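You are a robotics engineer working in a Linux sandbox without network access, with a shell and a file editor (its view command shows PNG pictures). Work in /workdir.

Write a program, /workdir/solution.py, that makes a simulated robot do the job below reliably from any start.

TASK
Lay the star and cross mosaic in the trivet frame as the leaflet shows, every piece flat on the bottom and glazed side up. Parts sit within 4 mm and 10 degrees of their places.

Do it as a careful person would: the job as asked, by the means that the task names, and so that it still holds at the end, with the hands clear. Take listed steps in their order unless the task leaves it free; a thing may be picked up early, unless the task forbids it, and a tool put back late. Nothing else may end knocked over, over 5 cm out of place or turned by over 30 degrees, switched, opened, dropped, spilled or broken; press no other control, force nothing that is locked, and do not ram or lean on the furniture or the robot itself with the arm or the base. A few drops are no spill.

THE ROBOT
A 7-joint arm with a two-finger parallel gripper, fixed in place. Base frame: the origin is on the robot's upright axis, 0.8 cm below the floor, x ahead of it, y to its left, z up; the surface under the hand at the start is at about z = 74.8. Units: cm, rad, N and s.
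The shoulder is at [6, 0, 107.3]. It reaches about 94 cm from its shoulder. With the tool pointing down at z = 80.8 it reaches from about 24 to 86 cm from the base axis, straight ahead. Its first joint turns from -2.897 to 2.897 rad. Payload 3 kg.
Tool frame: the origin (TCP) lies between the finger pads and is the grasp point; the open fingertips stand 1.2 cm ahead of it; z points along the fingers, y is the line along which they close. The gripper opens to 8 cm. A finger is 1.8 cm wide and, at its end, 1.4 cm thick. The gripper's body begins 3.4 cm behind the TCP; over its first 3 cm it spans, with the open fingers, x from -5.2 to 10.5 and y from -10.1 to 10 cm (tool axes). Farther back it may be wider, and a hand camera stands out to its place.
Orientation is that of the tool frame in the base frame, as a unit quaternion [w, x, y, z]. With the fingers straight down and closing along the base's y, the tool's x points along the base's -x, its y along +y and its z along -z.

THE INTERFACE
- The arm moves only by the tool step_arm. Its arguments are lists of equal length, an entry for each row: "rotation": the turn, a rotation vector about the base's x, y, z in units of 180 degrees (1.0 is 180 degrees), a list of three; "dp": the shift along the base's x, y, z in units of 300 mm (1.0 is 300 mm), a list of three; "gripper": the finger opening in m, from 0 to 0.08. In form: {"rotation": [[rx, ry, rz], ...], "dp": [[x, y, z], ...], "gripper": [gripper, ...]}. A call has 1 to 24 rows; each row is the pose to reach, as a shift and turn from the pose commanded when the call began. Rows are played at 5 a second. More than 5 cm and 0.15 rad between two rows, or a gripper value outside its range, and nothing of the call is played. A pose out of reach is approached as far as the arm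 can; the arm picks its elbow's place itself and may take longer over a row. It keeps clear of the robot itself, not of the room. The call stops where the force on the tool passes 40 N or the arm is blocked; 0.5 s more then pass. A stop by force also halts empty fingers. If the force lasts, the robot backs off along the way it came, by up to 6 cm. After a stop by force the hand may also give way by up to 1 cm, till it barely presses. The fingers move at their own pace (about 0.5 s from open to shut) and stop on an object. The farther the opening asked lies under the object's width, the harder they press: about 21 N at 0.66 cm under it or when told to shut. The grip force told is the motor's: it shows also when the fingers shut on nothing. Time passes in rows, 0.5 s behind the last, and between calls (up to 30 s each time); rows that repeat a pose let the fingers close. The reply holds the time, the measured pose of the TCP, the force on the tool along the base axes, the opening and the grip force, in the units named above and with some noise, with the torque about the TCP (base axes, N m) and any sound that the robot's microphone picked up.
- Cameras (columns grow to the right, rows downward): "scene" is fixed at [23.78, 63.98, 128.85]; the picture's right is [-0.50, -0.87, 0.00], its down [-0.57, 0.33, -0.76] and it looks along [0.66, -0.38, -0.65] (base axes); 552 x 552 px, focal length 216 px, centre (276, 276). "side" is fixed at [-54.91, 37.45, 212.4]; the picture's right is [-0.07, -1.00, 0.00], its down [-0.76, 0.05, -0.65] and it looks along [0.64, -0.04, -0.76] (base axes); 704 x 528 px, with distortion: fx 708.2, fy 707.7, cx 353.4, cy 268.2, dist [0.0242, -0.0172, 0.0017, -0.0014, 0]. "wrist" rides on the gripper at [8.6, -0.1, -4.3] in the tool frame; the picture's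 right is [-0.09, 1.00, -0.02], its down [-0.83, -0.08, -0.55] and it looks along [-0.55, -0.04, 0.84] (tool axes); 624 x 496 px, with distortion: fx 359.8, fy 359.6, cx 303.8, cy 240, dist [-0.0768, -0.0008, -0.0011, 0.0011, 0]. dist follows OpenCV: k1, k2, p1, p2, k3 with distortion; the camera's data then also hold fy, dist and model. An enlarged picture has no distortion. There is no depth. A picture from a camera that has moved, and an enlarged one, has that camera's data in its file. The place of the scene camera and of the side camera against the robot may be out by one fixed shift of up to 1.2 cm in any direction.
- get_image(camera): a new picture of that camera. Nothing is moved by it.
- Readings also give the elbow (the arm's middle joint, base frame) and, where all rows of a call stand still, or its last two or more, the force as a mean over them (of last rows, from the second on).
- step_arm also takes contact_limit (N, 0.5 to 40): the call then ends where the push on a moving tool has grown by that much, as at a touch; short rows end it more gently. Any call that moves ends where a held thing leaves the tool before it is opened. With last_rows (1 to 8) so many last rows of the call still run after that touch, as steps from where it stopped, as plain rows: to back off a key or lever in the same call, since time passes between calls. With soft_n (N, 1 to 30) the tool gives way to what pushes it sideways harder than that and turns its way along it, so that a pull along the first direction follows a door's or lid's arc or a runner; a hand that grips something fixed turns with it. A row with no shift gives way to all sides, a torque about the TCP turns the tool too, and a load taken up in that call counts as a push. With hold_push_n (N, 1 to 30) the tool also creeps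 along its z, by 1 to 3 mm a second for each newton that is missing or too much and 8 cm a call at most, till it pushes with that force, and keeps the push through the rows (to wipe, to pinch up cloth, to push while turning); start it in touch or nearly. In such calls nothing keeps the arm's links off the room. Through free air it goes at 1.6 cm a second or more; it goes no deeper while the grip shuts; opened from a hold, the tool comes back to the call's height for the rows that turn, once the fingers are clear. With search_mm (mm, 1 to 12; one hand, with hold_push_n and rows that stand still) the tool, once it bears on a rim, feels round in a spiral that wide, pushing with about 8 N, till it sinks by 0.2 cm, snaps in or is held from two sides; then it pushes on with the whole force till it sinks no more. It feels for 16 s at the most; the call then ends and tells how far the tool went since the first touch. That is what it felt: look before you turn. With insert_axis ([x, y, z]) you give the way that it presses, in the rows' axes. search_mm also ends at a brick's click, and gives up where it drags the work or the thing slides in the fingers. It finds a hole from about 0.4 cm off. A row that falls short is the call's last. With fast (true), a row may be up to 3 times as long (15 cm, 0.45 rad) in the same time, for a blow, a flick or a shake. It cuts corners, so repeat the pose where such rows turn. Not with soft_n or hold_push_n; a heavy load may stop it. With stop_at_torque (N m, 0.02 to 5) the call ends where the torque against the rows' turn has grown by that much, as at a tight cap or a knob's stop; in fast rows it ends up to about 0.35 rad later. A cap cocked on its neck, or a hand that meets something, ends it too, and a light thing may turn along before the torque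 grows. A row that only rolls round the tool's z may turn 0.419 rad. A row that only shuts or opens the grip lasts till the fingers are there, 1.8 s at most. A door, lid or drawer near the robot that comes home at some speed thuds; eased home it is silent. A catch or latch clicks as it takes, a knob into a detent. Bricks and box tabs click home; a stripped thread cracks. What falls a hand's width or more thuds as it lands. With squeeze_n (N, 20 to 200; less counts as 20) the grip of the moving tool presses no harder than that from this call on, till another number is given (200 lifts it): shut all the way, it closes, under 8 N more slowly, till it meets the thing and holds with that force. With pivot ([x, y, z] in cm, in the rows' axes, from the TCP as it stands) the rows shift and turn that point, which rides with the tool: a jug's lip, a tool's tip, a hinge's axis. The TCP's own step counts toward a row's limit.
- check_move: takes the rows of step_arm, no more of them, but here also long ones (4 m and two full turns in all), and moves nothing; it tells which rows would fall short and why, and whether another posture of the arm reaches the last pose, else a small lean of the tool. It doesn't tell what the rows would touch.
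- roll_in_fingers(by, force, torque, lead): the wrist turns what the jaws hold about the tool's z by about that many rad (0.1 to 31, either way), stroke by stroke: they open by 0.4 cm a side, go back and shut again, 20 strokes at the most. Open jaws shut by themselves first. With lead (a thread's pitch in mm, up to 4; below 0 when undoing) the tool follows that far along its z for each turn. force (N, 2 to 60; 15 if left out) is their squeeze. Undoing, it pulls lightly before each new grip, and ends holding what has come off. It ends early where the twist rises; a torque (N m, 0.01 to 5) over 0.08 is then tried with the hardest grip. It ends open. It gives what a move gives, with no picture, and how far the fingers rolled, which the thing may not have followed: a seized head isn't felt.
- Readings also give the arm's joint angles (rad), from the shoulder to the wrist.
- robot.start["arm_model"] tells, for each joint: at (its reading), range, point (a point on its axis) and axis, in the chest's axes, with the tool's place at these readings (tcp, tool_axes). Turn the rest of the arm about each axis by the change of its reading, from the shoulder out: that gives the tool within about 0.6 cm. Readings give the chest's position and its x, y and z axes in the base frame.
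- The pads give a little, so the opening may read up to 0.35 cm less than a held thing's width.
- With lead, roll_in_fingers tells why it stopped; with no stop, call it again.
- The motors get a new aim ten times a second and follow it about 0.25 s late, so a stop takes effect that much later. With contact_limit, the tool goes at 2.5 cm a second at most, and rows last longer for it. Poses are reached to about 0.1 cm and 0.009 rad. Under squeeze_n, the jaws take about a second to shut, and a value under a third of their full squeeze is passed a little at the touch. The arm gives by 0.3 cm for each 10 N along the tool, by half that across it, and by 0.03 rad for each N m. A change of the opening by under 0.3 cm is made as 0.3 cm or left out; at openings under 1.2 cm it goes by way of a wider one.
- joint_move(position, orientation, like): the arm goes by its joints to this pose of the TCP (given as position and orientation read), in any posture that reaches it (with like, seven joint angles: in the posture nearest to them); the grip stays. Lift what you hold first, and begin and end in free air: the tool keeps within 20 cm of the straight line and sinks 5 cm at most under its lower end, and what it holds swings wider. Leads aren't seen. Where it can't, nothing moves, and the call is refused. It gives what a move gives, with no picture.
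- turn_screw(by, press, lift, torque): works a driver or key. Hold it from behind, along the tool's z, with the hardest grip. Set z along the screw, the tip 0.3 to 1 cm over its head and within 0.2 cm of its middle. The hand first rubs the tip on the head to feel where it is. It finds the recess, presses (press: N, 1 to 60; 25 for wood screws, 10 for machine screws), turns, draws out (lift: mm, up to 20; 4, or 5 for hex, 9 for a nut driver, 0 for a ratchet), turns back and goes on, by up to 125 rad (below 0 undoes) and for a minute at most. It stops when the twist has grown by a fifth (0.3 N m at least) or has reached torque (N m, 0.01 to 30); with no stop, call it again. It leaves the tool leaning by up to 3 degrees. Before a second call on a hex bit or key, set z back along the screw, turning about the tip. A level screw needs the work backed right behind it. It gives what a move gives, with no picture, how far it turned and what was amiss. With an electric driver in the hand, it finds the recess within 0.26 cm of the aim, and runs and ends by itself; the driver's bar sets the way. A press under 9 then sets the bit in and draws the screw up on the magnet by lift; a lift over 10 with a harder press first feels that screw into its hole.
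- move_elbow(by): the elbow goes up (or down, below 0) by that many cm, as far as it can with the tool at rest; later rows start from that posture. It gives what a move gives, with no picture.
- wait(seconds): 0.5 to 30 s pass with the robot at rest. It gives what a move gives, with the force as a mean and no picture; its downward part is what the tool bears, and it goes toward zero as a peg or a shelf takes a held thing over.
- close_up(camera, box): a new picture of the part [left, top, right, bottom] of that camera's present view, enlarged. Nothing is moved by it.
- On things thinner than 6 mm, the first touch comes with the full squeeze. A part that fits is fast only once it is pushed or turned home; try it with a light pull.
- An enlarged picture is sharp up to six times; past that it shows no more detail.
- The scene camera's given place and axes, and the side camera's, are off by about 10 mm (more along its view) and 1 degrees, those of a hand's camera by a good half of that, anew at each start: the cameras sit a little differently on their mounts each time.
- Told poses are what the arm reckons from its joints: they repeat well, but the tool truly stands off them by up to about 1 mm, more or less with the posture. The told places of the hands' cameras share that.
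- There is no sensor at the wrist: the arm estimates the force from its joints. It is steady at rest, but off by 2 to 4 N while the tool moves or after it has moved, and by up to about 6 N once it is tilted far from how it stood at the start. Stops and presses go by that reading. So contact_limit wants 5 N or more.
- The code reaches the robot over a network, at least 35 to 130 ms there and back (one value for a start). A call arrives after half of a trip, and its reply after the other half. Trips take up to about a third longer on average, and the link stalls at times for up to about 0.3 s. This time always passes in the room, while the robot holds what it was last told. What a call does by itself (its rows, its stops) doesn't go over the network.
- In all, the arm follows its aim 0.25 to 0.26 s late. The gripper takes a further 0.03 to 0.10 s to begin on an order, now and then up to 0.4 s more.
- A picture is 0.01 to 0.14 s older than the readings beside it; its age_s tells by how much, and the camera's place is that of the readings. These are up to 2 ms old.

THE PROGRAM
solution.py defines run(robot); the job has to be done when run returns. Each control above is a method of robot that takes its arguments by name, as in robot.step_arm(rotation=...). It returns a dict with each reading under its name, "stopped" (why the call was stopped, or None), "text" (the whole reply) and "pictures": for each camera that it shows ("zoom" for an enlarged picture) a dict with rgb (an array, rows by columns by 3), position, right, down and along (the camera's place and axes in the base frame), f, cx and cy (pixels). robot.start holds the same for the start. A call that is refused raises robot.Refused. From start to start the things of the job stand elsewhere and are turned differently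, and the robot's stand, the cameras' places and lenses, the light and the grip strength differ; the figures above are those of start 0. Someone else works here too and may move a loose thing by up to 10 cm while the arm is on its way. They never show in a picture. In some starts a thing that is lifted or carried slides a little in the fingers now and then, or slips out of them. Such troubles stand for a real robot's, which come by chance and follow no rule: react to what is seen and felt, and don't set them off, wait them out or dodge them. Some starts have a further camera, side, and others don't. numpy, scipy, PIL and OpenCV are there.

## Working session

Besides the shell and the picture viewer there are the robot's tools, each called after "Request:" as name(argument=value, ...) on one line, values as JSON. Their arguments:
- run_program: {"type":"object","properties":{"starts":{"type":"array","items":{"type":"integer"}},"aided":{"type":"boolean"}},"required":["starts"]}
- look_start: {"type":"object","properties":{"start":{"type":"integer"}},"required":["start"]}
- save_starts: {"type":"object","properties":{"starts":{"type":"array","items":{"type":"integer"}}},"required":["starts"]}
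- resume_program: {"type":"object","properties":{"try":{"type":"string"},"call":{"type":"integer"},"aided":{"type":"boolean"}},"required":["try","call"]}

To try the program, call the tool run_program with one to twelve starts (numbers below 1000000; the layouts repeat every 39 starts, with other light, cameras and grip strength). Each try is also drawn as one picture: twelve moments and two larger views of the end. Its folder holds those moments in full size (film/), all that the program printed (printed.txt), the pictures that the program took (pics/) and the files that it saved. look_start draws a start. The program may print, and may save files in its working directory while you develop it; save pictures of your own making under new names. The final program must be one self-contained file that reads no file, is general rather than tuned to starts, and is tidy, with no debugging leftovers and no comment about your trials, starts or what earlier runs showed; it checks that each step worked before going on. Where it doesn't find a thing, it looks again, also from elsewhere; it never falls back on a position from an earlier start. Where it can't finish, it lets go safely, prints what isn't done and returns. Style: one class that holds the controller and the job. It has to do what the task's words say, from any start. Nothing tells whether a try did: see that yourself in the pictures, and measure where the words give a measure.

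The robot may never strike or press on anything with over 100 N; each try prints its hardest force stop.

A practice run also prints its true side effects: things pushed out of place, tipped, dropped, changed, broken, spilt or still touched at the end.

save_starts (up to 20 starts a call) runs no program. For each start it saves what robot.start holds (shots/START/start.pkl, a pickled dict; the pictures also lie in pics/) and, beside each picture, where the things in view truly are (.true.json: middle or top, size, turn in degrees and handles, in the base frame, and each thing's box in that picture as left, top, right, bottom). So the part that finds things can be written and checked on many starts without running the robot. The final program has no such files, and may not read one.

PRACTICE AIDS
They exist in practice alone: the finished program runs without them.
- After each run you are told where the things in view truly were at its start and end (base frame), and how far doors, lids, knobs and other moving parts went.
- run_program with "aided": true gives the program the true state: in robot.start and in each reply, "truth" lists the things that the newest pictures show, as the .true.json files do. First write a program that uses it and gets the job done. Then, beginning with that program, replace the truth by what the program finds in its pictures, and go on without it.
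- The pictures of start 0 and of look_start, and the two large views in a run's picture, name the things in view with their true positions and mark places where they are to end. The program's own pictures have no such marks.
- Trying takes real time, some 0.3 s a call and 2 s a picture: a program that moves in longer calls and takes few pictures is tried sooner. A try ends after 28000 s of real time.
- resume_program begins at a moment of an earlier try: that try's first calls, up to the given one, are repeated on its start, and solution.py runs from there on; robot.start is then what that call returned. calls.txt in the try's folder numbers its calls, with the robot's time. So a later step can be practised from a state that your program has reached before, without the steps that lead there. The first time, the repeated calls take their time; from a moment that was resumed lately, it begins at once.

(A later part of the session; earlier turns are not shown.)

```bash
cd /workdir && sed -n 1,430p dev/parts/e_job.py
```

```text
# ---------------------------------------------------------------------------- the job
CARRY = 3.3     # height of a carried piece over the table, in the kit's measure
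SNUG = 0.2      # a laid piece is slid home if a corner of it is farther off than this
ALLOWED = 0.4


class MosaicJob:
    """Holds the robot, what it has seen so far, and the steps of the job."""

    def __init__(self, robot):
        self.robot = robot
        self.reading = robot.start
        self.commanded = read_pose(robot.start)
        self.stance = stance_of(self.commanded)
        self.opening = 0.0
        self.mishaps = np.zeros((0, 6))     # stances at which something went wrong
        self.mount = np.linalg.inv(self.commanded) @ camera_pose(robot.start['pictures']['wrist'])
        self.correction = np.eye(4)
        self.table = SHOULDER[2] - 33       # a first guess: the height of the robot's own plate
        self.size = 1.0
        self.frame = self.wood = None
        self.leaflet = None
        self.grid = plane_grid(SHOULDER, 110, 0.5)
        self.bare = self.margin = None
        self.standing = np.zeros((0, 3))
        self.loose = []
        self.slots = []
        self.held = None

    # ------------------------------------------------------------------ moving
    def play(self, stances, **options):
        """Play stances as rows. False if the arm was stopped or fell short."""
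        for first in range(0, len(stances), 20):
            poses = [tool_pose(stance) for stance in stances[first:first + 20]]
            self.reading = self.robot.step_arm(
                rotation=[(Rotation.from_matrix(p[:3, :3] @ self.commanded[:3, :3].T).as_rotvec() / np.pi).tolist()
                          for p in poses],
                dp=[((p[:3, 3] - self.commanded[:3, 3]) / 30).tolist() for p in poses],
                gripper=[self.opening / 100] * len(poses), **options)
            if self.reading['stopped'] or any('out of reach' in key for key in self.reading):
                self.commanded = read_pose(self.reading)
                self.stance = stance_of(self.commanded)
                return False
            self.commanded = poses[-1]
        self.stance = np.array(stances[-1])
        return True

    @staticmethod
    def between(start, goal, step):
        way = goal - start
        rows = int(max(np.linalg.norm(way[:3]) / step, np.linalg.norm(way[3:]) / 0.115)) + 1
        return list(np.linspace(start, goal, rows + 1)[1:])

    def glide(self, goal, step=3.5, **options):
        return self.play(self.between(self.stance, goal, step), **options)

    def feel_to(self, goal, step):
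        """Move slowly and stop at a touch. True if nothing was touched."""
        return self.glide(goal, step, contact_limit=6)

    def set_fingers(self, opening):
        self.opening = float(np.clip(opening, 0, 8))
        self.play([self.stance] * 2)
        return self.reading['finger_gap']

    def settle(self):
        """Let the arm come to rest, and keep the reckoned pose from drifting off the measured one."""
        self.reading = self.robot.wait(seconds=0.5)
        off = np.linalg.inv(self.commanded) @ read_pose(self.reading)
        self.commanded = self.commanded @ offset_pose(
            0.25 * np.r_[off[:3, 3], Rotation.from_matrix(off[:3, :3]).as_rotvec()])

    def note_mishap(self, stance):
        self.mishaps = np.vstack([self.mishaps, stance])

    def risk(self, stance):
        """A cost for a stance that is hard to reach, has failed before or is near what stands on the table."""
        near = self.standing[np.linalg.norm(self.standing[:, :2] - stance[:2], axis=1) < 28]
        unlike = np.linalg.norm((self.mishaps - stance) / [3, 3, 20, 0.3, 0.15, 0.15], axis=1)
        return strain(stance) + crowding(room(HAND, stance, near), 2.5, 0.6) + 4 * np.exp(-unlike ** 2).sum() ** 2

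    def inland(self, points):
        """How far points lie within the table's edges."""
        return sample(self.margin, (np.asarray(points)[:, :2] - self.grid[0, 0]) / 0.5)

    def travel(self, goal):
        """Go to a stance by a free way. A held piece stays low and over the table."""
        start = self.stance
        higher = max(start[2], goal[2])
        levels = [higher, higher + 5] if self.held else self.table + np.array([9, 14, 21, 35])
        spots = [start[:2], goal[:2], (start[:2] + goal[:2]) / 2]
        spots += [round_shoulder(radius, azimuth(spot)) for spot in spots for radius in (70, 62, 54, 46)]
        unavoidable = max(self.risk(start), self.risk(goal))
        best = None
        for z, spot in itertools.product(levels, [None] + spots):
            turn = [] if spot is None else [np.r_[spot, z, start[3:]], np.r_[spot, z, goal[3:]]]
            way = [start, np.r_[start[:2], z, start[3:]], *turn, np.r_[goal[:2], z, goal[3:]], goal]
            if spot is None and not self.held:
                way = [start, raised(start, max(z - start[2], 0)), raised(goal, max(z - goal[2], 0)), goal]
            cost = (np.linalg.norm(np.diff(way, axis=0)[:, :3], axis=1).sum() / 20 + 0.3 * len(turn)
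                    + (z - higher if self.held else 0))
            if best and cost >= best[0]:
                continue
            rows = [row for a, b in zip(way, way[1:]) for row in self.between(a, b, 2.0)]
            cost += max(max(map(self.risk, rows)) - unavoidable, 0)
            if self.held:
                cost += 2 * max(min(6, *self.inland([start, goal])) - self.inland(rows).min(), 0)
            if not best or cost < best[0]:
                best = cost, way
        return all(self.swing(stance) for stance in best[1][1:] if np.abs(stance - self.stance).max() > 1e-3)

    def swing(self, goal):
        """Go straight through free air, and bring the elbow back up whenever it has sunk aside."""
        rows = self.between(self.stance, goal, 2.0 if self.held else 4.0)
        for stretch in np.array_split(rows, len(rows) // 15 + 1):
            arrived = self.play(stretch)
            if self.reading['stopped']:
                return False
            wrist = carried(self.commanded, [0, 0, -FLANGE])
            if not arrived or abs(turned(self.reading['elbow'][:2] - SHOULDER[:2], -azimuth(wrist))[1]) > 7:
                self.reading = self.robot.move_elbow(by=20)
            if not arrived and not self.glide(stretch[-1], 2.0):
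                self.note_mishap(stretch[-1])
                return False
        return True

    # ------------------------------------------------------------------ looking
    def snap(self):
        self.settle()
        return self.view_of(self.robot.get_image(camera='wrist')['pictures']['wrist'])

    def zoom(self, points):
        """A view from the resting hand's camera, enlarged round some points."""
        whole = make_view(self.robot.start['pictures']['wrist'], self.correction)
        whole.pose = read_pose(self.reading) @ self.mount @ self.correction
        pixels, extent = project(whole, points), np.array(whole.hidden.shape[::-1])
        half = extent / 2 * np.clip((np.ptp(pixels, axis=0) / extent).max() + 0.1, 0.2, 1)
        middle = np.clip((pixels.min(axis=0) + pixels.max(axis=0)) / 2, half, extent - half)
        box = np.r_[middle - half, middle + half].round().astype(int).tolist()
        return self.view_of(self.robot.close_up(camera='wrist', box=box)['pictures']['zoom'])

    def view_of(self, picture):
        view = make_view(picture, self.correction)
        view.tool, view.gap = view.told @ np.linalg.inv(self.mount), self.reading['finger_gap']
        return self.corrected(view)

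    def corrected(self, view):
        view.pose = view.told @ self.correction
        view.hidden[:] = 0
        paint_fingers(view, view.tool, view.gap, 0.6 if self.held else FINGERTIP)
        return view

    def aimed(self, point, yaw, lean, distance):
        """The stance from which a point shows halfway between the picture's top and the fingertips."""
        camera, picture = self.mount @ self.correction, self.robot.start['pictures']['wrist']
        _, down, ahead = carried(np.linalg.inv(camera), [FINGER_HALF_WIDTH, 0, FINGERTIP])
        angle = (np.arctan2(down, ahead) - np.arctan2(picture['cy'], picture['f'])) / 2
        return stance_with(carried(camera, [0, *turned([0, distance], -angle)]), point, [yaw, lean, 0])

    def overlook(self, angle, radius, lean):
        self.opening = 0.0
        self.travel(np.r_[round_shoulder(radius, angle), self.table + 35, angle, lean, 0])
        return self.snap()

    def look_at(self, point, distance, unlike=None):
        """View a point as steeply as the arm can, but from well aside of another view if one is given."""
        def cost(stance):
            eye = (tool_pose(stance) @ self.mount)[:3, 3]
            alike = max(0.5 * distance - np.linalg.norm(eye - unlike.pose[:3, 3]), 0) if unlike else 0
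            return self.risk(stance) + 10 * stance[4] + abs(stance[3] - self.stance[3]) + 2 * alike

        self.opening = 0.0
        self.travel(min((self.aimed(point, self.stance[3] + turn * DEG, lean * DEG, distance)
                         for turn in range(-300, 301, 30) for lean in (-36, -26, -16, -6, 4)), key=cost))
        return self.snap()

    def table_colour(self, view, spot):
        """The colour that the bare table has in a view, near a spot."""
        cells = self.grid[::3, ::3][self.bare[::3, ::3]]
        pixels = project(view, at_height(cells[np.argsort(np.linalg.norm(cells - spot, axis=1))[:300]], self.table))
        pixels = pixels[in_sight(view.hidden, pixels)][:150]
        return np.median(sample(view.colours, pixels) if len(pixels) else view.colours[::9, ::9].reshape(-1, 3), axis=0)

    # ------------------------------------------------------------------ getting to know the table
    def find_frame(self):
        """Look round from above until the frame shows."""
        first = azimuth(self.stance)
        toward_front = -1 if first > 30 * DEG else 1
        angles = [first + toward_front * turn * DEG for turn in (0, 25, 50, 75, -25, 100, -50, 125, -75, 150)]
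        for radius, angle in itertools.product((60, 48), [a for a in angles if abs(a) < 125 * DEG]):
            view = self.overlook(angle, radius, -17 * DEG)
            for pose in match_outline(view, 'frame', np.r_[round_shoulder(radius, angle), self.table + RIM], 45,
                                      sized(np.arange(0.86, 1.17, 0.05)), 0.4, 0.66):
                self.frame, self.size = pose, pose[2, 2]
                return
        raise RuntimeError('the trivet frame was not found')

    def read_leaflet(self):
        """Find the leaflet and list the slots in the order of its steps. Gives the view of it."""
        for turn in (0, -12, 12, -30, 30, -50, 50):
            view = self.overlook(azimuth(self.frame[:3, 3]) + turn * DEG, 52, 28 * DEG)
            self.leaflet, likeness = find_leaflet(view, self.table)
            stars, steps = read_stars(view, self.leaflet, self.table)
            if (likeness > 0.68 and set(steps) == {'blue star', 'yellow star'}
                    and all(list(stars.values()).count(name) == 2 for name in steps)):
                break
        else:
            raise RuntimeError('the leaflet could not be read')
        quarters = np.arange(4) * 90 * DEG
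        places = [('corner', turned([-PITCH, -PITCH], yaw), yaw) for yaw in quarters]
        places += [('edge', turned([0, -PITCH], yaw), yaw) for yaw in quarters]
        places += [(name, np.multiply(quarter, PITCH / 2), 0)
                   for name in steps for quarter in stars if stars[quarter] == name]
        places += [('cross', (0, 0), 0)]
        self.slots = [SimpleNamespace(name=name, kind=name.split()[-1], place=level_pose(*spot, FLOOR, yaw),
                                      lies=None, slid=0) for name, spot, yaw in places]
        self.standing = self.leaflet_points()
        return view

    def leaflet_points(self):
        spots = np.dstack(np.meshgrid(np.linspace(0, SHEET[0], 31), np.linspace(0, SHEET[1], 22))).reshape(-1, 2)
        return on_sheet(self.leaflet, self.table, spots) + at_height(turned([0, -0.5], self.leaflet[2]), 0)

    def sight_frame(self, turn, lean, distance):
        """A view of the empty frame with the pixels of its corners; None if it doesn't show."""
        centre = self.frame[:3, 3] + [0, 0, RIM]
        stances = [self.aimed(centre, azimuth(centre) + turn * DEG, tilt * DEG, distance + more)
                   for more in (0, 4, 8) for tilt in (lean, 0, -30)]
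        self.travel(min(stances, key=lambda stance: max(self.risk(stance), 0.5)))
        view = self.snap()
        matches = match_outline(view, 'frame', centre, 26, sized(self.size * np.arange(0.88, 1.16, 0.03)), 0.3, 0.45)
        fits = [fit_pose([sight_of(view, 'frame')], pose, (1, 1, 1, 0.03, 0.03, 0.1), (0.7, 0.5, 0.3, 0.2, 0.2))
                for pose in [self.frame, *matches[:2]]]
        pose, seen, agree = max(fits, key=lambda fit: fit[2])
        view.corners = project(view, ring_of('frame', pose, RIM))
        return view if seen > 0.55 and agree > 0.8 else None

    def calibrate(self, aside, farther):
        """Measure the camera's mount, the kit's size and the table's height on the empty frame."""
        views = [self.sight_frame(turn + aside, lean, distance + farther)
                 for turn, lean, distance in ((-85, 0, 21), (-20, -25, 29), (160, -20, 21), (100, 0, 24))]
        views = [view for view in views if view]
        if len(views) < 3 or not self.fit_mount(views, self.table, 1.5):
            return False
        table = self.touch_floor() - FLOOR * self.size
        last = self.sight_frame(40 + aside, 0, 15 + farther) or self.sight_frame(70 + aside, -15, 19 + farther)
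        return abs(table - self.table) < 0.6 and bool(last) and self.fit_mount(views + [last], table, 0.002)

    def fit_mount(self, views, table, doubt):
        """Make the views of the frame agree, with the table's height known to within doubt."""
        spread = np.array([0.5, 0.5, 0.7, 0.01, 0.01, 0.01, 2, 2, doubt, 0.1, 0.1])
        guess = np.r_[np.zeros(6), self.frame[:2, 3], table, yaw_of(self.frame), self.size]

        def misses(scaled):
            numbers = guess + scaled * spread
            corners = ring_of('frame', level_pose(*numbers[6:]), RIM)
            return np.array([to_pixels(view, carried(np.linalg.inv(view.told @ offset_pose(numbers)), corners))
                             - view.corners for view in views])

        best = least_squares(lambda scaled: np.r_[misses(scaled).ravel(), 0.5 * scaled], np.zeros(len(guess))).x
        if np.abs(misses(best)).mean(axis=(1, 2)).max() > 1.2:
            return False
        found = guess + best * spread
        self.correction, self.frame = offset_pose(found), level_pose(*found[6:])
        self.table, self.size = found[8], found[10]
        floor = carried(self.frame, at_height(plane_grid((0, 0), 5, 1), FLOOR))
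        self.wood = np.median([sample(view.colours, project(self.corrected(view), floor)) for view in views], axis=(0, 1, 2))
        return True

    def touch_floor(self):
        """The height of the frame's bottom, felt with the shut fingers."""
        point = carried(self.frame, [0, 0, FLOOR]) + [0, 0, FINGERTIP]
        touch = min((np.r_[point, azimuth(point) + turn * DEG, 0, 0] for turn in (40, 10, 70, -20)), key=self.risk)
        if not self.travel(raised(touch, 4)):
            return np.inf
        if self.feel_to(raised(touch, 0.7), 0.3):
            self.feel_to(raised(touch, -0.9), 0.06)
        height = self.reading['position'][2] - FINGERTIP
        self.glide(raised(touch, 8))
        return height

    def sweep(self, radius, lean, turns):
        """Views from above along an arc round the robot, each with the point of the table under it."""
        for turn in turns:
            angle = azimuth(self.frame[:3, 3]) + turn * DEG
            yield self.overlook(angle, radius, lean * DEG), np.r_[round_shoulder(radius, angle), self.table]

    def survey(self):
        """Map the table round the frame: the loose pieces, and what else stands there."""
        views = [*self.sweep(48, -30, (-22, 12, 46)), *self.sweep(64, -19, (56, 32, 8, -16, -40))]
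        self.bare, top = map_table([view for view, _ in views], self.grid, self.table, self.frame)
        self.margin = 0.5 * ndimage.distance_transform_edt(top).astype(np.float32)
        for view, centre in views:
            self.notice(view, centre, 36)
        other = top & ~self.bare
        other[other] = cKDTree(np.vstack([self.lying(), self.leaflet_points()])[:, :2]).query(self.grid[other])[0] > 3
        labels, _ = ndimage.label(ndimage.binary_opening(other, np.ones((4, 4))))
        large = (np.bincount(labels.ravel()) * 0.5 ** 2 > 60)[labels]
        rim = (labels > 0) & ~ndimage.binary_erosion(labels > 0)
        self.standing = np.vstack([self.leaflet_points()]
                                  + [at_height(self.grid[rim & large][::3], self.table + z) for z in (2, 6, 10)])

    def prepare(self):
        self.find_frame()
        leaflet_view = self.read_leaflet()
        for aside, farther in ((0, 0), (15, 1), (-15, 2), (25, 4), (-25, 6)):
            if self.calibrate(aside, farther):
                break
            self.find_frame()
        else:
            raise RuntimeError('the views of the frame do not agree')
        self.leaflet, _ = find_leaflet(self.corrected(leaflet_view), self.table)
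        for _ in range(3):
            before = self.frame
            self.standing = self.leaflet_points()
            self.survey()
            self.view_frame()
            if apart('frame', self.frame, before) < 1:
                break

    # ------------------------------------------------------------------ keeping track of things
    def laid(self, without=None):
        return [(slot.kind, self.frame @ slot.lies) for slot in self.slots
                if slot.lies is not None and slot is not without]

    def empty_slots(self, name=None):
        return [slot for slot in self.slots if slot.lies is None and name in (None, slot.name)]

    def pieces(self, without=None):
        return self.laid(without) + [(piece.kind, piece.pose) for piece in self.loose if piece is not without]

    def lying(self, without=None, near=None):
        """Points on top of the frame and the pieces, but for one piece or slot."""
        points = np.vstack([carried(pose, top_of(kind)) for kind, pose in [('frame', self.frame), *self.pieces(without)]])
        return points if near is None else points[np.linalg.norm(points[:, :2] - near[:2], axis=1) < 15]

    def astray(self, piece):
        """Whether a loose piece lies on anything but the table."""
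        return np.abs(ring_of(piece.kind, piece.pose)[:, 2] - self.table).max() > 0.3

    def forget(self, piece):
        self.loose = [other for other in self.loose if other is not piece]

    def replace(self, olds, piece):
        """Put a newly seen piece in the place of older sightings, keeping the surest name."""
        for old in olds:
            self.forget(old)
            if old.kind == piece.kind and old.vivid > piece.vivid:
                piece.name, piece.vivid = old.name, old.vivid
        self.loose.append(piece)

    def printed(self, piece):
        """Whether what looks like a piece is a part of the leaflet."""
        across, behind = turned(ring_of(piece.kind, piece.pose)[:, :2] - self.leaflet[:2], -self.leaflet[2]).T
        return np.any((behind > -0.5) & (np.abs(across) < self.leaflet[3] / 2 + behind / 2))

    def notice(self, view, centre, half):
        """Add the loose pieces that a view shows flat on the table round a point of it."""
        taken = [('frame', self.frame)] + [(piece.kind, piece.pose) for piece in self.loose if self.astray(piece)]
        for kind in COUNT:
            for piece in find_pieces(view, kind, np.r_[centre[:2], self.table], half, self.size, self.table_colour):
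                seen = kind, piece.pose
                if not self.printed(piece) and not any(overlap(seen, thing) for thing in taken):
                    self.replace([old for old in self.loose if overlap(seen, (old.kind, old.pose))], piece)
                    taken.append(seen)

    def notice_tumbled(self, views, kind, centre):
        """Add the missing pieces of a kind that two views show round a point, however they lie."""
        self.loose = [piece for piece in self.loose if piece.kind != kind or not self.astray(piece)
                      or np.linalg.norm(piece.pose[:2, 3] - centre[:2]) > 9]
        for piece in find_tumbled(views, kind, np.r_[centre[:2], self.table + 2.2 * self.size], 12, self.size,
                                  self.table_colour):
            known = [middle_of(*thing) for thing in self.pieces() if thing[0] == kind]
            foot = ring_of(kind, piece.pose)
            if (len(known) >= COUNT[kind] or self.printed(piece) or not -0.4 < foot[:, 2].min() - self.table < 2.6
                    or any(np.linalg.norm(middle_of(kind, piece.pose) - other) < 0.9 for other in known)):
                continue
            lying = self.lying(near=foot[0])
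            bed = lying[depth_in(foot, lying) > 0.1, 2].max(initial=self.table)
            if np.abs(foot[:, 2] - bed).max() < 0.55:
                piece.pose = level_pose(*carried(piece.pose, [0, 0, THICK])[:2], bed, yaw_of(piece.pose), self.size)
            self.loose.append(piece)

    def locate_frame(self, view, covers=()):
        """Fit the frame in a view, wherever near its last place it now is. False if its place isn't sure."""
        def fit(frame):
            laid = [(kind, frame @ np.linalg.inv(self.frame) @ pose) for kind, pose in self.laid()]
            return fit_pose([sight_of(view, 'frame', [*covers, *laid])], frame, (0.5, 0.5, 0.03, 0, 0, 0.05),
                            (0.45, 0.25, 0.15, 0.1))

        frame, seen, agree = fit(self.frame)
        best = agree if seen > 0.08 else 0
        if best < 0.88:
            for match in match_outline(view, 'frame', carried(frame, [0, 0, RIM]), 30, sized([self.size]), 0.25, 0.4)[:3]:
                match, seen, agree = fit(match)
                if seen > 0.35 and agree > best + 0.1 and abs(wrapped(yaw_of(match) - yaw_of(frame))) < 45 * DEG:
                    frame, best = match, agree
        if best > 0.65:
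            self.frame = frame
            return True
        pieces = [fit_pose([sight_of(view, kind, covers, walls=False)], pose, 0.05 * np.array(SLIDING), (0.1, 0.1))
                  for kind, pose in self.laid()]
        return sum(seen for _, seen, agree in pieces if agree > 0.75) > 1.1

    def view_frame(self):
        """A steep view of the whole frame, which is found anew if it was moved."""
        view = None
        for distance in (25, 36, 36, 40):
            before = self.frame
            view = self.look_at(carried(before, [0, 0, RIM]), distance, unlike=view)
            if self.locate_frame(view):
                if distance > 25 or apart('frame', self.frame, before) > 3:
                    view = self.look_at(carried(self.frame, [0, 0, RIM]), 25)
                    self.locate_frame(view)
                return view
        raise RuntimeError('the trivet frame is no longer seen')

    def sight_slot(self, slot):
        """An enlarged view of a slot, its camera placed in the frame's own axes."""
        view = self.zoom(ring_of(slot.kind, self.frame @ slot.place, THICK))
        view.pose = np.linalg.inv(self.frame) @ view.pose
        return sight_of(view, slot.kind, walls=False)

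    def inspect(self, slot, sights):
        """Note how a piece lies in a slot. False if no glaze is seen there or, given two sights, it isn't flat."""
        reaches = 0.3, 0.2, 0.15, 0.1
        fits = [fit_pose(sights, slot.place @ level_pose(*shift, 0, 0), SLIDING, reaches)
                for shift in itertools.product((0, -0.4, 0.4), repeat=2)]
        pose, seen, agree = max(fits, key=lambda fit: fit[2] - 0.15 * apart(slot.kind, fit[0], slot.place))
        lies = pose
```

```bash
cd /workdir && sed -n 430,840p dev/parts/e_job.py
```

```text
        lies = pose
        if len(sights) > 1 and (free := fit_pose(sights, pose, TUMBLING, reaches))[2] > agree + 0.08:
            pose, seen, agree = free
            lies = level_pose(*carried(pose, [0, 0, THICK])[:2], FLOOR, yaw_of(pose))
        flat = np.abs(ring_of(slot.kind, pose)[:, 2] - FLOOR).max() < 0.38
        tints = [glaze_of(sight.view, slot.kind, pose)[0] - self.wood for sight in sights]
        glazed = slot.name == 'yellow star' or any(brightness > 0.3 or warmth < -0.26 for brightness, warmth, _ in tints)
        as_before = slot.lies is not None and apart(slot.kind, lies, slot.lies) < 0.2
        plain = (seen > 0.3 and agree > 0.6) if as_before else (seen > 0.6 and agree > 0.72)
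        there = plain and flat and glazed and apart(slot.kind, lies, slot.place) < 0.9
        if there:
            slot.lies = lies
        return there

    def review(self, kind=None):
        """Check every slot from two sides, and look round the frame for missing pieces of a kind."""
        views = [self.view_frame()]
        sights = [self.sight_slot(slot) for slot in self.slots]
        views.append(self.look_at(carried(self.frame, [0, 0, RIM]), 22, unlike=views[0]))
        self.locate_frame(views[1])
        unseen = [slot for slot, sight in zip(self.slots, sights)
                  if not self.inspect(slot, [sight, self.sight_slot(slot)]) and slot.lies is not None]
        self.notice(views[0], self.frame[:3, 3], 20)
        if kind:
            self.notice_tumbled(views, kind, self.frame[:3, 3])
        emptied = [slot for slot in unseen
                   if not any(overlap((slot.kind, self.frame @ slot.lies), (piece.kind, piece.pose), -0.5)
                              for piece in self.loose)]
        for slot in emptied:
            slot.lies = None
        if emptied:
            self.note_mishap([stance_of(view.tool) for view in views])

    def look_for(self, kind, spot):
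        """Look closely at the place where a piece was last known to be."""
        off_frame = np.linalg.norm(spot[:2] - self.frame[:2, 3])
        if off_frame < 13:
            self.review(kind)
        if off_frame > 8:
            point = np.r_[spot[:2], self.table + THICK]
            views = [self.look_at(point, 26)]
            views.append(self.look_at(point, 22, unlike=views[0]))
            self.locate_frame(views[0])
            self.notice(views[0], point, 20)
            self.notice_tumbled(views, kind, point)

    def search(self, name):
        """Look all over the table and the frame until a piece of this name is found, loose or laid."""
        def found():
            return any(piece.name == name for piece in self.loose) or not self.empty_slots(name)

        kind = name.split()[-1]
        self.review(kind)
        for radius, lean, turns in ((70, -10, range(-42, 70, 18)), (56, -25, range(68, -50, -22)),
                                    (42, -25, range(-40, 85, 30))):
            if found():
                return
            for view, centre in self.sweep(radius, lean, turns):
                self.notice(view, centre, 32)
        spots = [carried(self.frame, [*turned([0, -11], k * 90 * DEG), 0]) for k in range(4)]
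        for spot in spots + [piece.pose[:3, 3] for piece in self.loose]:
            if not found():
                self.look_for(kind, spot)
        if not found():
            raise RuntimeError(f'no {name} was found that lies glazed side up')

    # ------------------------------------------------------------------ planning
    def cost_at(self, stance, lying):
        height = carried(tool_pose(stance), BODY_CORNERS)[:, 2].min() - self.table
        return self.risk(stance) + crowding(min(room(BODY, stance, lying), height), 0.8, 0.2)

    def picking(self, pose, grip, lying):
        """How to take a piece with a grip, less deep where the fingers have no room: cost, stance, grip."""
        lying = lying[np.linalg.norm(lying[:, :2] - pose[:2, 3], axis=1) < 16]
        fingers = finger_boxes(grip.width, grip.width + 0.6)
        tips = [corner for box in fingers for corner in itertools.product(*box.T)]
        for less in (0, 0.15, 0.25, 0.33):
            shallow = SimpleNamespace(held=grip.held @ level_pose(0, 0, -less / self.size, 0), width=grip.width)
            square = holding(pose, shallow)
            roll = np.clip(square[5], -15 * DEG, 15 * DEG)
            stance = stance_with([0, 0, FINGERTIP], carried(tool_pose(square), [0, 0, FINGERTIP]), [*square[3:5], roll])
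            space = room(fingers, stance, lying)
            low = carried(tool_pose(stance), tips)[:, 2].min() < self.table + 0.08
            if space > 0.06 and not low:
                break
        cost = self.cost_at(stance, lying) + crowding(space, 0.5, 0.06) + 100 * low + 30 * less
        return cost + 20 * abs(square[5] - roll) * grip.width, stance, shallow

    def laying(self, slots, grips):
        """For each grip, the cheapest way to lay a piece with it: (cost, slot, pose in the frame)."""
        lying = self.lying(near=self.frame[:3, 3])[::4]
        ways = [(slot, slot.place @ level_pose(0, 0, 0, 2 * np.pi * k / SYMMETRY[slot.kind]))
                for slot in slots for k in range(SYMMETRY[slot.kind])]
        options = []
        for grip in grips:
            stances = [holding(self.frame @ place, grip) for _, place in ways]
            costs = [self.cost_at(s, lying) + 0.3 * abs(s[3] - azimuth(s) - 20 * DEG) for s in stances]
            options.append((min(costs) + grip.cost, *ways[int(np.argmin(costs))]))
        return options

    def plan(self, pieces):
        """Choose a piece, a grip, a slot and a pose in it. Without a slot, it is to be put down and taken anew."""
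        grips = grips_of(pieces[0].kind, self.size)
        options = self.laying(self.empty_slots(pieces[0].name), grips)
        laying = np.array([option[0] for option in options])
        if laying.min() > 100:
            raise RuntimeError(f'the hand cannot get at the place for a {pieces[0].name}')
        plans = []
        for piece in pieces:
            lying = self.lying(without=piece)
            picking = np.array([self.picking(piece.pose, grip, lying)[0] for grip in grips])
            direct = int(np.argmin(picking + laying))
            plans.append((picking[direct] + laying[direct], piece, grips[direct], *options[direct][1:]))
            picking += [0.3 * grip.cost for grip in grips]
            plans.append((picking.min() + laying.min() + 5, piece, grips[int(picking.argmin())], None, None))
            plans.append((laying.min() + 40, piece, None, None, None))
        return min(plans, key=lambda plan: plan[0])[1:]

    def resting_place(self):
        """A free place on the table from which the held piece is easy to lay."""
        piece, lying = self.held, self.lying()
        cells = self.grid[::4, ::4][self.bare[::4, ::4]]
        awkward = (2 * np.maximum(9 - cKDTree(lying[:, :2]).query(cells)[0], 0) ** 2
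                   + np.maximum(15 - cKDTree(self.standing[:, :2]).query(cells)[0], 0) ** 2
                   + 2 * np.maximum(10 - self.inland(cells), 0) ** 2
                   + np.maximum(np.abs(np.linalg.norm(cells - SHOULDER[:2], axis=1) - 60) - 12, 0) ** 2
                   + 0.1 * np.linalg.norm(cells - self.stance[:2], axis=1))
        grips = [grip for grip in grips_of(piece.kind, self.size) if grip.cost < 12]
        laying = [option[0] for option in self.laying(self.empty_slots(piece.name), grips)]
        easiest = np.argsort(laying)[:8]

        def cost(pose):
            stance = holding(pose, piece.grip)
            later = min(self.picking(pose, grips[k], lying)[0] + laying[k] for k in easiest)
            return 2 * self.cost_at(stance, lying) + 0.3 * abs(stance[3] - self.stance[3]) + later

        return min((level_pose(*cells[awkward.argmin()], self.table, yaw * DEG, self.size)
                    @ level_pose(*np.negative(MIDDLE[piece.kind]), 0, 0) for yaw in range(0, 360, 25)), key=cost)

    def roomier_place(self, piece):
        """Where to slide a piece that cannot be gripped: into a slot close by, else toward room and reach."""
        middle = middle_of(piece.kind, piece.pose)
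        for slot in self.empty_slots(piece.name):
            nominal = self.frame @ slot.place
            turn = wrapped(yaw_of(nominal) - yaw_of(piece.pose), 2 * np.pi / SYMMETRY[piece.kind])
            if np.linalg.norm((middle_of(slot.kind, nominal) - middle)[:2]) < 2 and abs(turn) < 25 * DEG:
                return level_pose(*nominal[:3, 3], yaw_of(piece.pose) + turn, self.size)
        lying = np.vstack([self.lying(without=piece), self.standing])
        walls = cKDTree(lying[lying[:, 2] > ring_of(piece.kind, piece.pose)[:, 2].min() + 0.4, :2])
        outline = carried(piece.pose, top_of(piece.kind))[:, :2]

        def cost(shift):
            length = np.linalg.norm(shift)
            gaps = np.array([walls.query(outline + way * shift / length)[0].min() for way in np.arange(length, 0.1, -0.5)])
            far = np.linalg.norm(middle[:2] + shift - SHOULDER[:2]) - 76
            return (100 * np.maximum(0.4 - gaps, 0).sum() + 3 * max(3 - gaps[0], 0) + max(far, 0)
                    + 3 * max(6 - self.inland([middle[:2] + shift])[0], 0) + 0.2 * length)

        shift = min((turned([length, 0], way * DEG) for length in (0.5, 1.5, 3, 5, 7) for way in range(0, 360, 20)),
                    key=cost)
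        return level_pose(*shift, 0, 0) @ piece.pose

    # ------------------------------------------------------------------ handling a piece
    def slide(self, thing, pose, goal):
        """Put the shut fingertips lightly on a loose or laid piece and slide it from its pose to another."""
        kind, lying = thing.kind, self.lying(without=thing, near=pose[:3, 3])
        move = (level_pose(*middle_of(kind, goal)[:2], 0, wrapped(yaw_of(goal) - yaw_of(pose)))
                @ level_pose(*-middle_of(kind, pose)[:2], 0, 0))
        spots = [MIDDLE[kind]] + [spot for spot in MIDDLE[kind] + 0.55 * (OUTLINE[kind] - MIDDLE[kind])
                                  if depth_in(OUTLINE[kind], [spot])[0] > 0.2]
        ways = []
        for spot, yaw, lean in itertools.product(spots, range(0, 360, 20), np.array([0, 10, -20, -32, -42]) * DEG):
            point = carried(pose, [*spot, THICK])
            start = stance_of(tool_pose(stance_with([np.sign(lean) * FINGER_HALF_WIDTH, 0, FINGERTIP], point,
                                                    [azimuth(point) + yaw * DEG, lean, 0])))
            end = np.r_[carried(move, start[:3]), start[3] + yaw_of(move), start[4:]]
            beside = room(finger_boxes(0, 0), raised(start, -0.3), lying)
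            ways.append((self.cost_at(start, lying) + self.cost_at(end, lying) + 5 * max(0.2 - beside, 0)
                         + 3 * np.linalg.norm(np.subtract(spot, MIDDLE[kind])) + 10 * abs(lean)
                         + 0.2 * abs(start[3] - self.stance[3]), start, end))
        cost, start, end = min(ways, key=lambda way: way[0])
        if cost > 100:
            return False
        self.opening = 0.0
        if self.travel(raised(start, 2.5)):
            if self.feel_to(raised(start, 0.4), 0.25):
                self.feel_to(raised(start, -0.12), 0.1)
            self.glide(raised(end, self.stance[2] - end[2]), 0.2, contact_limit=9)
            self.glide(raised(self.stance, 7), 1.0)
        return True

    def take(self, piece, grip):
        """Look at a piece once more, grip it and lift it a little."""
        _, stance, _ = self.picking(piece.pose, grip, self.lying(without=piece))
        self.opening = min(grip.width + 1.4, 8.0)
        if not self.travel(raised(stance, 7)):
            return False
        view = self.snap()
        spread = 0.2 * np.array(TUMBLING) if self.astray(piece) else SLIDING
        pose, seen, agree = fit_pose([sight_of(view, piece.kind, walls=not self.astray(piece))], piece.pose, spread,
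                                     (0.45, 0.3, 0.2, 0.15, 0.1))
        self.notice(view, pose[:3, 3], 14)
        self.forget(piece)
        if seen < 0.5 or agree < 0.6:
            return False
        piece.pose, name = pose, piece.name
        self.replace([old for old in self.loose
                      if np.linalg.norm(middle_of(old.kind, old.pose) - middle_of(piece.kind, pose)) < 1], piece)
        lying = self.lying(without=piece)
        cost, stance, piece.grip = self.picking(pose, grip, lying)
        if cost > 100 or piece.name != name:
            return False
        spare = next((by for by in (1.4, 1.1, 0.8)
                      if room(finger_boxes(grip.width, grip.width + 1.5 * by), stance, lying) > 0.06), 0.55)
        self.opening = min(grip.width + spare, 8.0)
        self.forget(piece)
        if self.glide(raised(stance, 2.5), 1.5):
            self.feel_to(stance, 0.2)
        if self.stance[2] > stance[2] + 0.15 or abs(self.set_fingers(0) + 0.1 - grip.width) > 0.35:
            self.note_mishap(stance)
            self.set_fingers(max(grip.width, self.reading['finger_gap']) + spare)
            self.glide(raised(stance, 5), 1.0)
            return False
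        self.held = piece
        lowest = ring_of(piece.kind, pose)[:, 2].min()
        self.glide(raised(stance, self.table + CARRY * self.size - lowest), 0.6)
        return self.still_held()

    def still_held(self):
        if self.held and self.reading['stopped']:
            self.settle()
        if self.reading['finger_gap'] < 0.3:
            self.held = None
        return self.held is not None

    def sight_held(self, walls):
        self.settle()
        pose = read_pose(self.reading) @ self.held.grip.held
        view = self.zoom(np.vstack([ring_of(self.held.kind, pose, z) for z in (0, THICK)]))
        return sight_of(view, self.held.kind, walls=walls)

    def measure_held(self):
        """See how the piece sits in the fingers now. False if that cannot be made out."""
        grip, sight = self.held.grip, self.sight_held(walls=True)
        to_tool, pads = np.linalg.inv(sight.view.pose) @ sight.view.tool, level_pose(0, 0, 1, 0)
        enough = max(0.75 * find_edges(sight, to_tool @ grip.held, 0.1).shown.mean(), 0.1)
        fits = []
        for aside, down, pitch in itertools.product((0, -0.4, 0.4), (0, 0.3), (0, -0.2, 0.2, -0.4, 0.4)):
            start = offset_pose([aside, 0, down, 0, pitch, 0]) @ np.linalg.inv(pads) @ grip.held
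            offset, seen, agree = fit_edges([sight], lambda d: [to_tool @ pads @ offset_pose(d) @ start],
                                            (0.07 + abs(aside) / 2, 0.03, 0.15, 0.01, 0.1, 0.03),
                                            (0.35, 0.25, 0.2, 0.2, 0.15, 0.1))
            unlikely = 0.15 * abs(aside) + 0.1 * down + 0.1 * abs(pitch)
            fits.append((agree[0] * min(seen[0] / enough, 1) - unlikely, pads @ offset_pose(offset) @ start))
        merit, held = max(fits, key=lambda fit: fit[0])
        if merit > 0.58:
            grip.held = held
        return merit > 0.58

    def let_go(self):
        self.set_fingers(self.reading['finger_gap'] + 0.8)
        self.held = None
        self.glide(raised(self.stance, 1.5), 0.5)
        self.glide(raised(self.stance, 7))

    def put_down(self):
        """Put the held piece on a free part of the table."""
        for _ in range(3):
            pose = self.resting_place()
            arrived = self.travel(raised(holding(pose, self.held.grip), CARRY * self.size))
            if arrived and self.still_held():
                self.measure_held()
                self.feel_to(raised(holding(pose, self.held.grip), -0.08), 0.2)
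                self.let_go()
            if not self.still_held():
                return
        raise RuntimeError('no free place on the table could be reached')

    def lay(self, slot, place):
        """Carry the held piece over its slot, line it up by sight and lower it in."""
        piece, grip = self.held, self.held.grip
        for _ in range(4):
            arrived = self.travel(raised(holding(self.frame @ place, grip), (CARRY - FLOOR) * self.size))
            if not (self.still_held() and arrived and self.measure_held()):
                return False
            view, before = self.snap(), self.frame
            if not self.locate_frame(view, [(piece.kind, view.tool @ grip.held)]):
                break
            goal, lying = holding(self.frame @ place, grip), self.lying()
            if self.cost_at(goal, lying) > 100:
                return False
            if apart('frame', self.frame, before) > 0.8:
                continue
            fingers = finger_boxes(grip.width, grip.width + 0.8)
            drop = next((by for by in np.arange(-0.08, 1.2, 0.03) if room(fingers, raised(goal, by), lying) > 0.12), 1.2)
            if self.lower(goal, drop):
                self.let_go()
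                return True
            if not self.still_held():
                return False
            self.glide(raised(self.stance, 1.5), 0.5)
        self.note_mishap(self.stance)
        return False

    def lower(self, goal, drop):
        """Come down to drop above a stance, taking out what the arm is off by. False if the piece snags or shifts."""
        lead = np.zeros(6)
        clear = THICK * self.size + 0.25
        for height in np.linspace(clear + 0.6, clear, 4):
            if not self.feel_to(raised(goal, height) + lead, 0.2):
                return False
            lead[:3] += 0.5 * (raised(goal, height)[:3] - self.reading['position'])
        self.feel_to(raised(goal, drop) + lead, 0.1)
        if not self.still_held() or self.reading['position'][2] > goal[2] + max(drop, 0) + 0.2:
            return False
        sight = self.sight_held(walls=False)
        _, _, agree = fit_pose([sight], sight.view.tool @ self.held.grip.held, 0.05 * np.array(TUMBLING), (0.1, 0.1))
        return self.still_held() and agree > 0.5

    def glance(self, slot):
        """Check from where the hand is, else from two other places, how a piece lies in a slot."""
        if not (self.locate_frame(self.snap(), [(slot.kind, self.frame @ slot.place)])
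                and self.inspect(slot, [self.sight_slot(slot)])):
            slot.lies = None
            self.review(slot.kind)

    # ------------------------------------------------------------------ the steps
    def off_by(self, slot):
        return self.size * apart(slot.kind, slot.lies, slot.place)

    def tidy(self):
        """Slide home a laid piece that is a little off. False if there is none."""
        for slot in self.slots:
            if slot.lies is not None and slot.slid < 4 and self.off_by(slot) > SNUG + 0.05 * slot.slid:
                slot.slid += 1
                if self.slide(slot, self.frame @ slot.lies, self.frame @ slot.place):
                    self.glance(slot)
                return True
        return False

    def advance(self):
        """Handle one piece: first any that has gone astray, else one for the leaflet's next step."""
        name = self.empty_slots()[0].name
        self.loose = [piece for piece in self.loose if self.empty_slots(piece.name) or piece.kind == 'star']
        strays = sorted((piece for piece in self.loose if self.astray(piece) and self.empty_slots(piece.name)),
                        key=lambda piece: -middle_of(piece.kind, piece.pose)[2])
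        pieces = strays[:1] or [piece for piece in self.loose if piece.name == name]
        if not pieces:
            self.search(name)
            return
        piece, grip, slot, place = self.plan(pieces)
        if grip is None:
            goal = self.roomier_place(piece)
            if not self.slide(piece, piece.pose, goal):
                raise RuntimeError(f'the hand cannot get at a {piece.name}')
            self.forget(piece)
            self.look_for(piece.kind, middle_of(piece.kind, goal))
        elif not self.take(piece, grip):
            self.look_for(piece.kind, middle_of(piece.kind, piece.pose))
        elif slot and piece.name == name and len(strays) < 2:
            if self.lay(slot, place):
                self.glance(slot)
                return
            if self.still_held():
                self.put_down()
                spot = self.stance
                self.review()
                self.look_for(piece.kind, spot)
            else:
                self.look_for(piece.kind, self.stance)
        else:
            self.put_down()
            self.look_for(piece.kind, self.stance)

    def lay_all(self):
        for _ in range(70):
            if not any(map(self.astray, self.loose)) and self.tidy():
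                continue
            if self.empty_slots():
                self.advance()
                continue
            self.review()
            if not self.empty_slots() and not self.tidy():
                return
        raise RuntimeError('too many steps went wrong')

    def withdraw(self):
        """Set down what is held and lift the hand clear."""
        if self.still_held():
            self.feel_to(raised(self.stance, -CARRY - 0.5), 0.2)
            self.let_go()
        self.glide(raised(self.stance, max(self.table + 15 - self.stance[2], 0)))

    def run(self):
        try:
            self.prepare()
            self.lay_all()
        except (RuntimeError, self.robot.Refused) as trouble:
            print(f'The job is not finished: {trouble}.')
        self.withdraw()
        undone = [slot.name for slot in self.slots if slot.lies is None or self.off_by(slot) > ALLOWED]
        if undone:
            print(f'Not in place: {", ".join(undone)}.')
        elif self.slots:
            print(f'All pieces lie flat, at most {10 * max(map(self.off_by, self.slots)):.1f} mm off their places.')


def run(robot):
    MosaicJob(robot).run()
```

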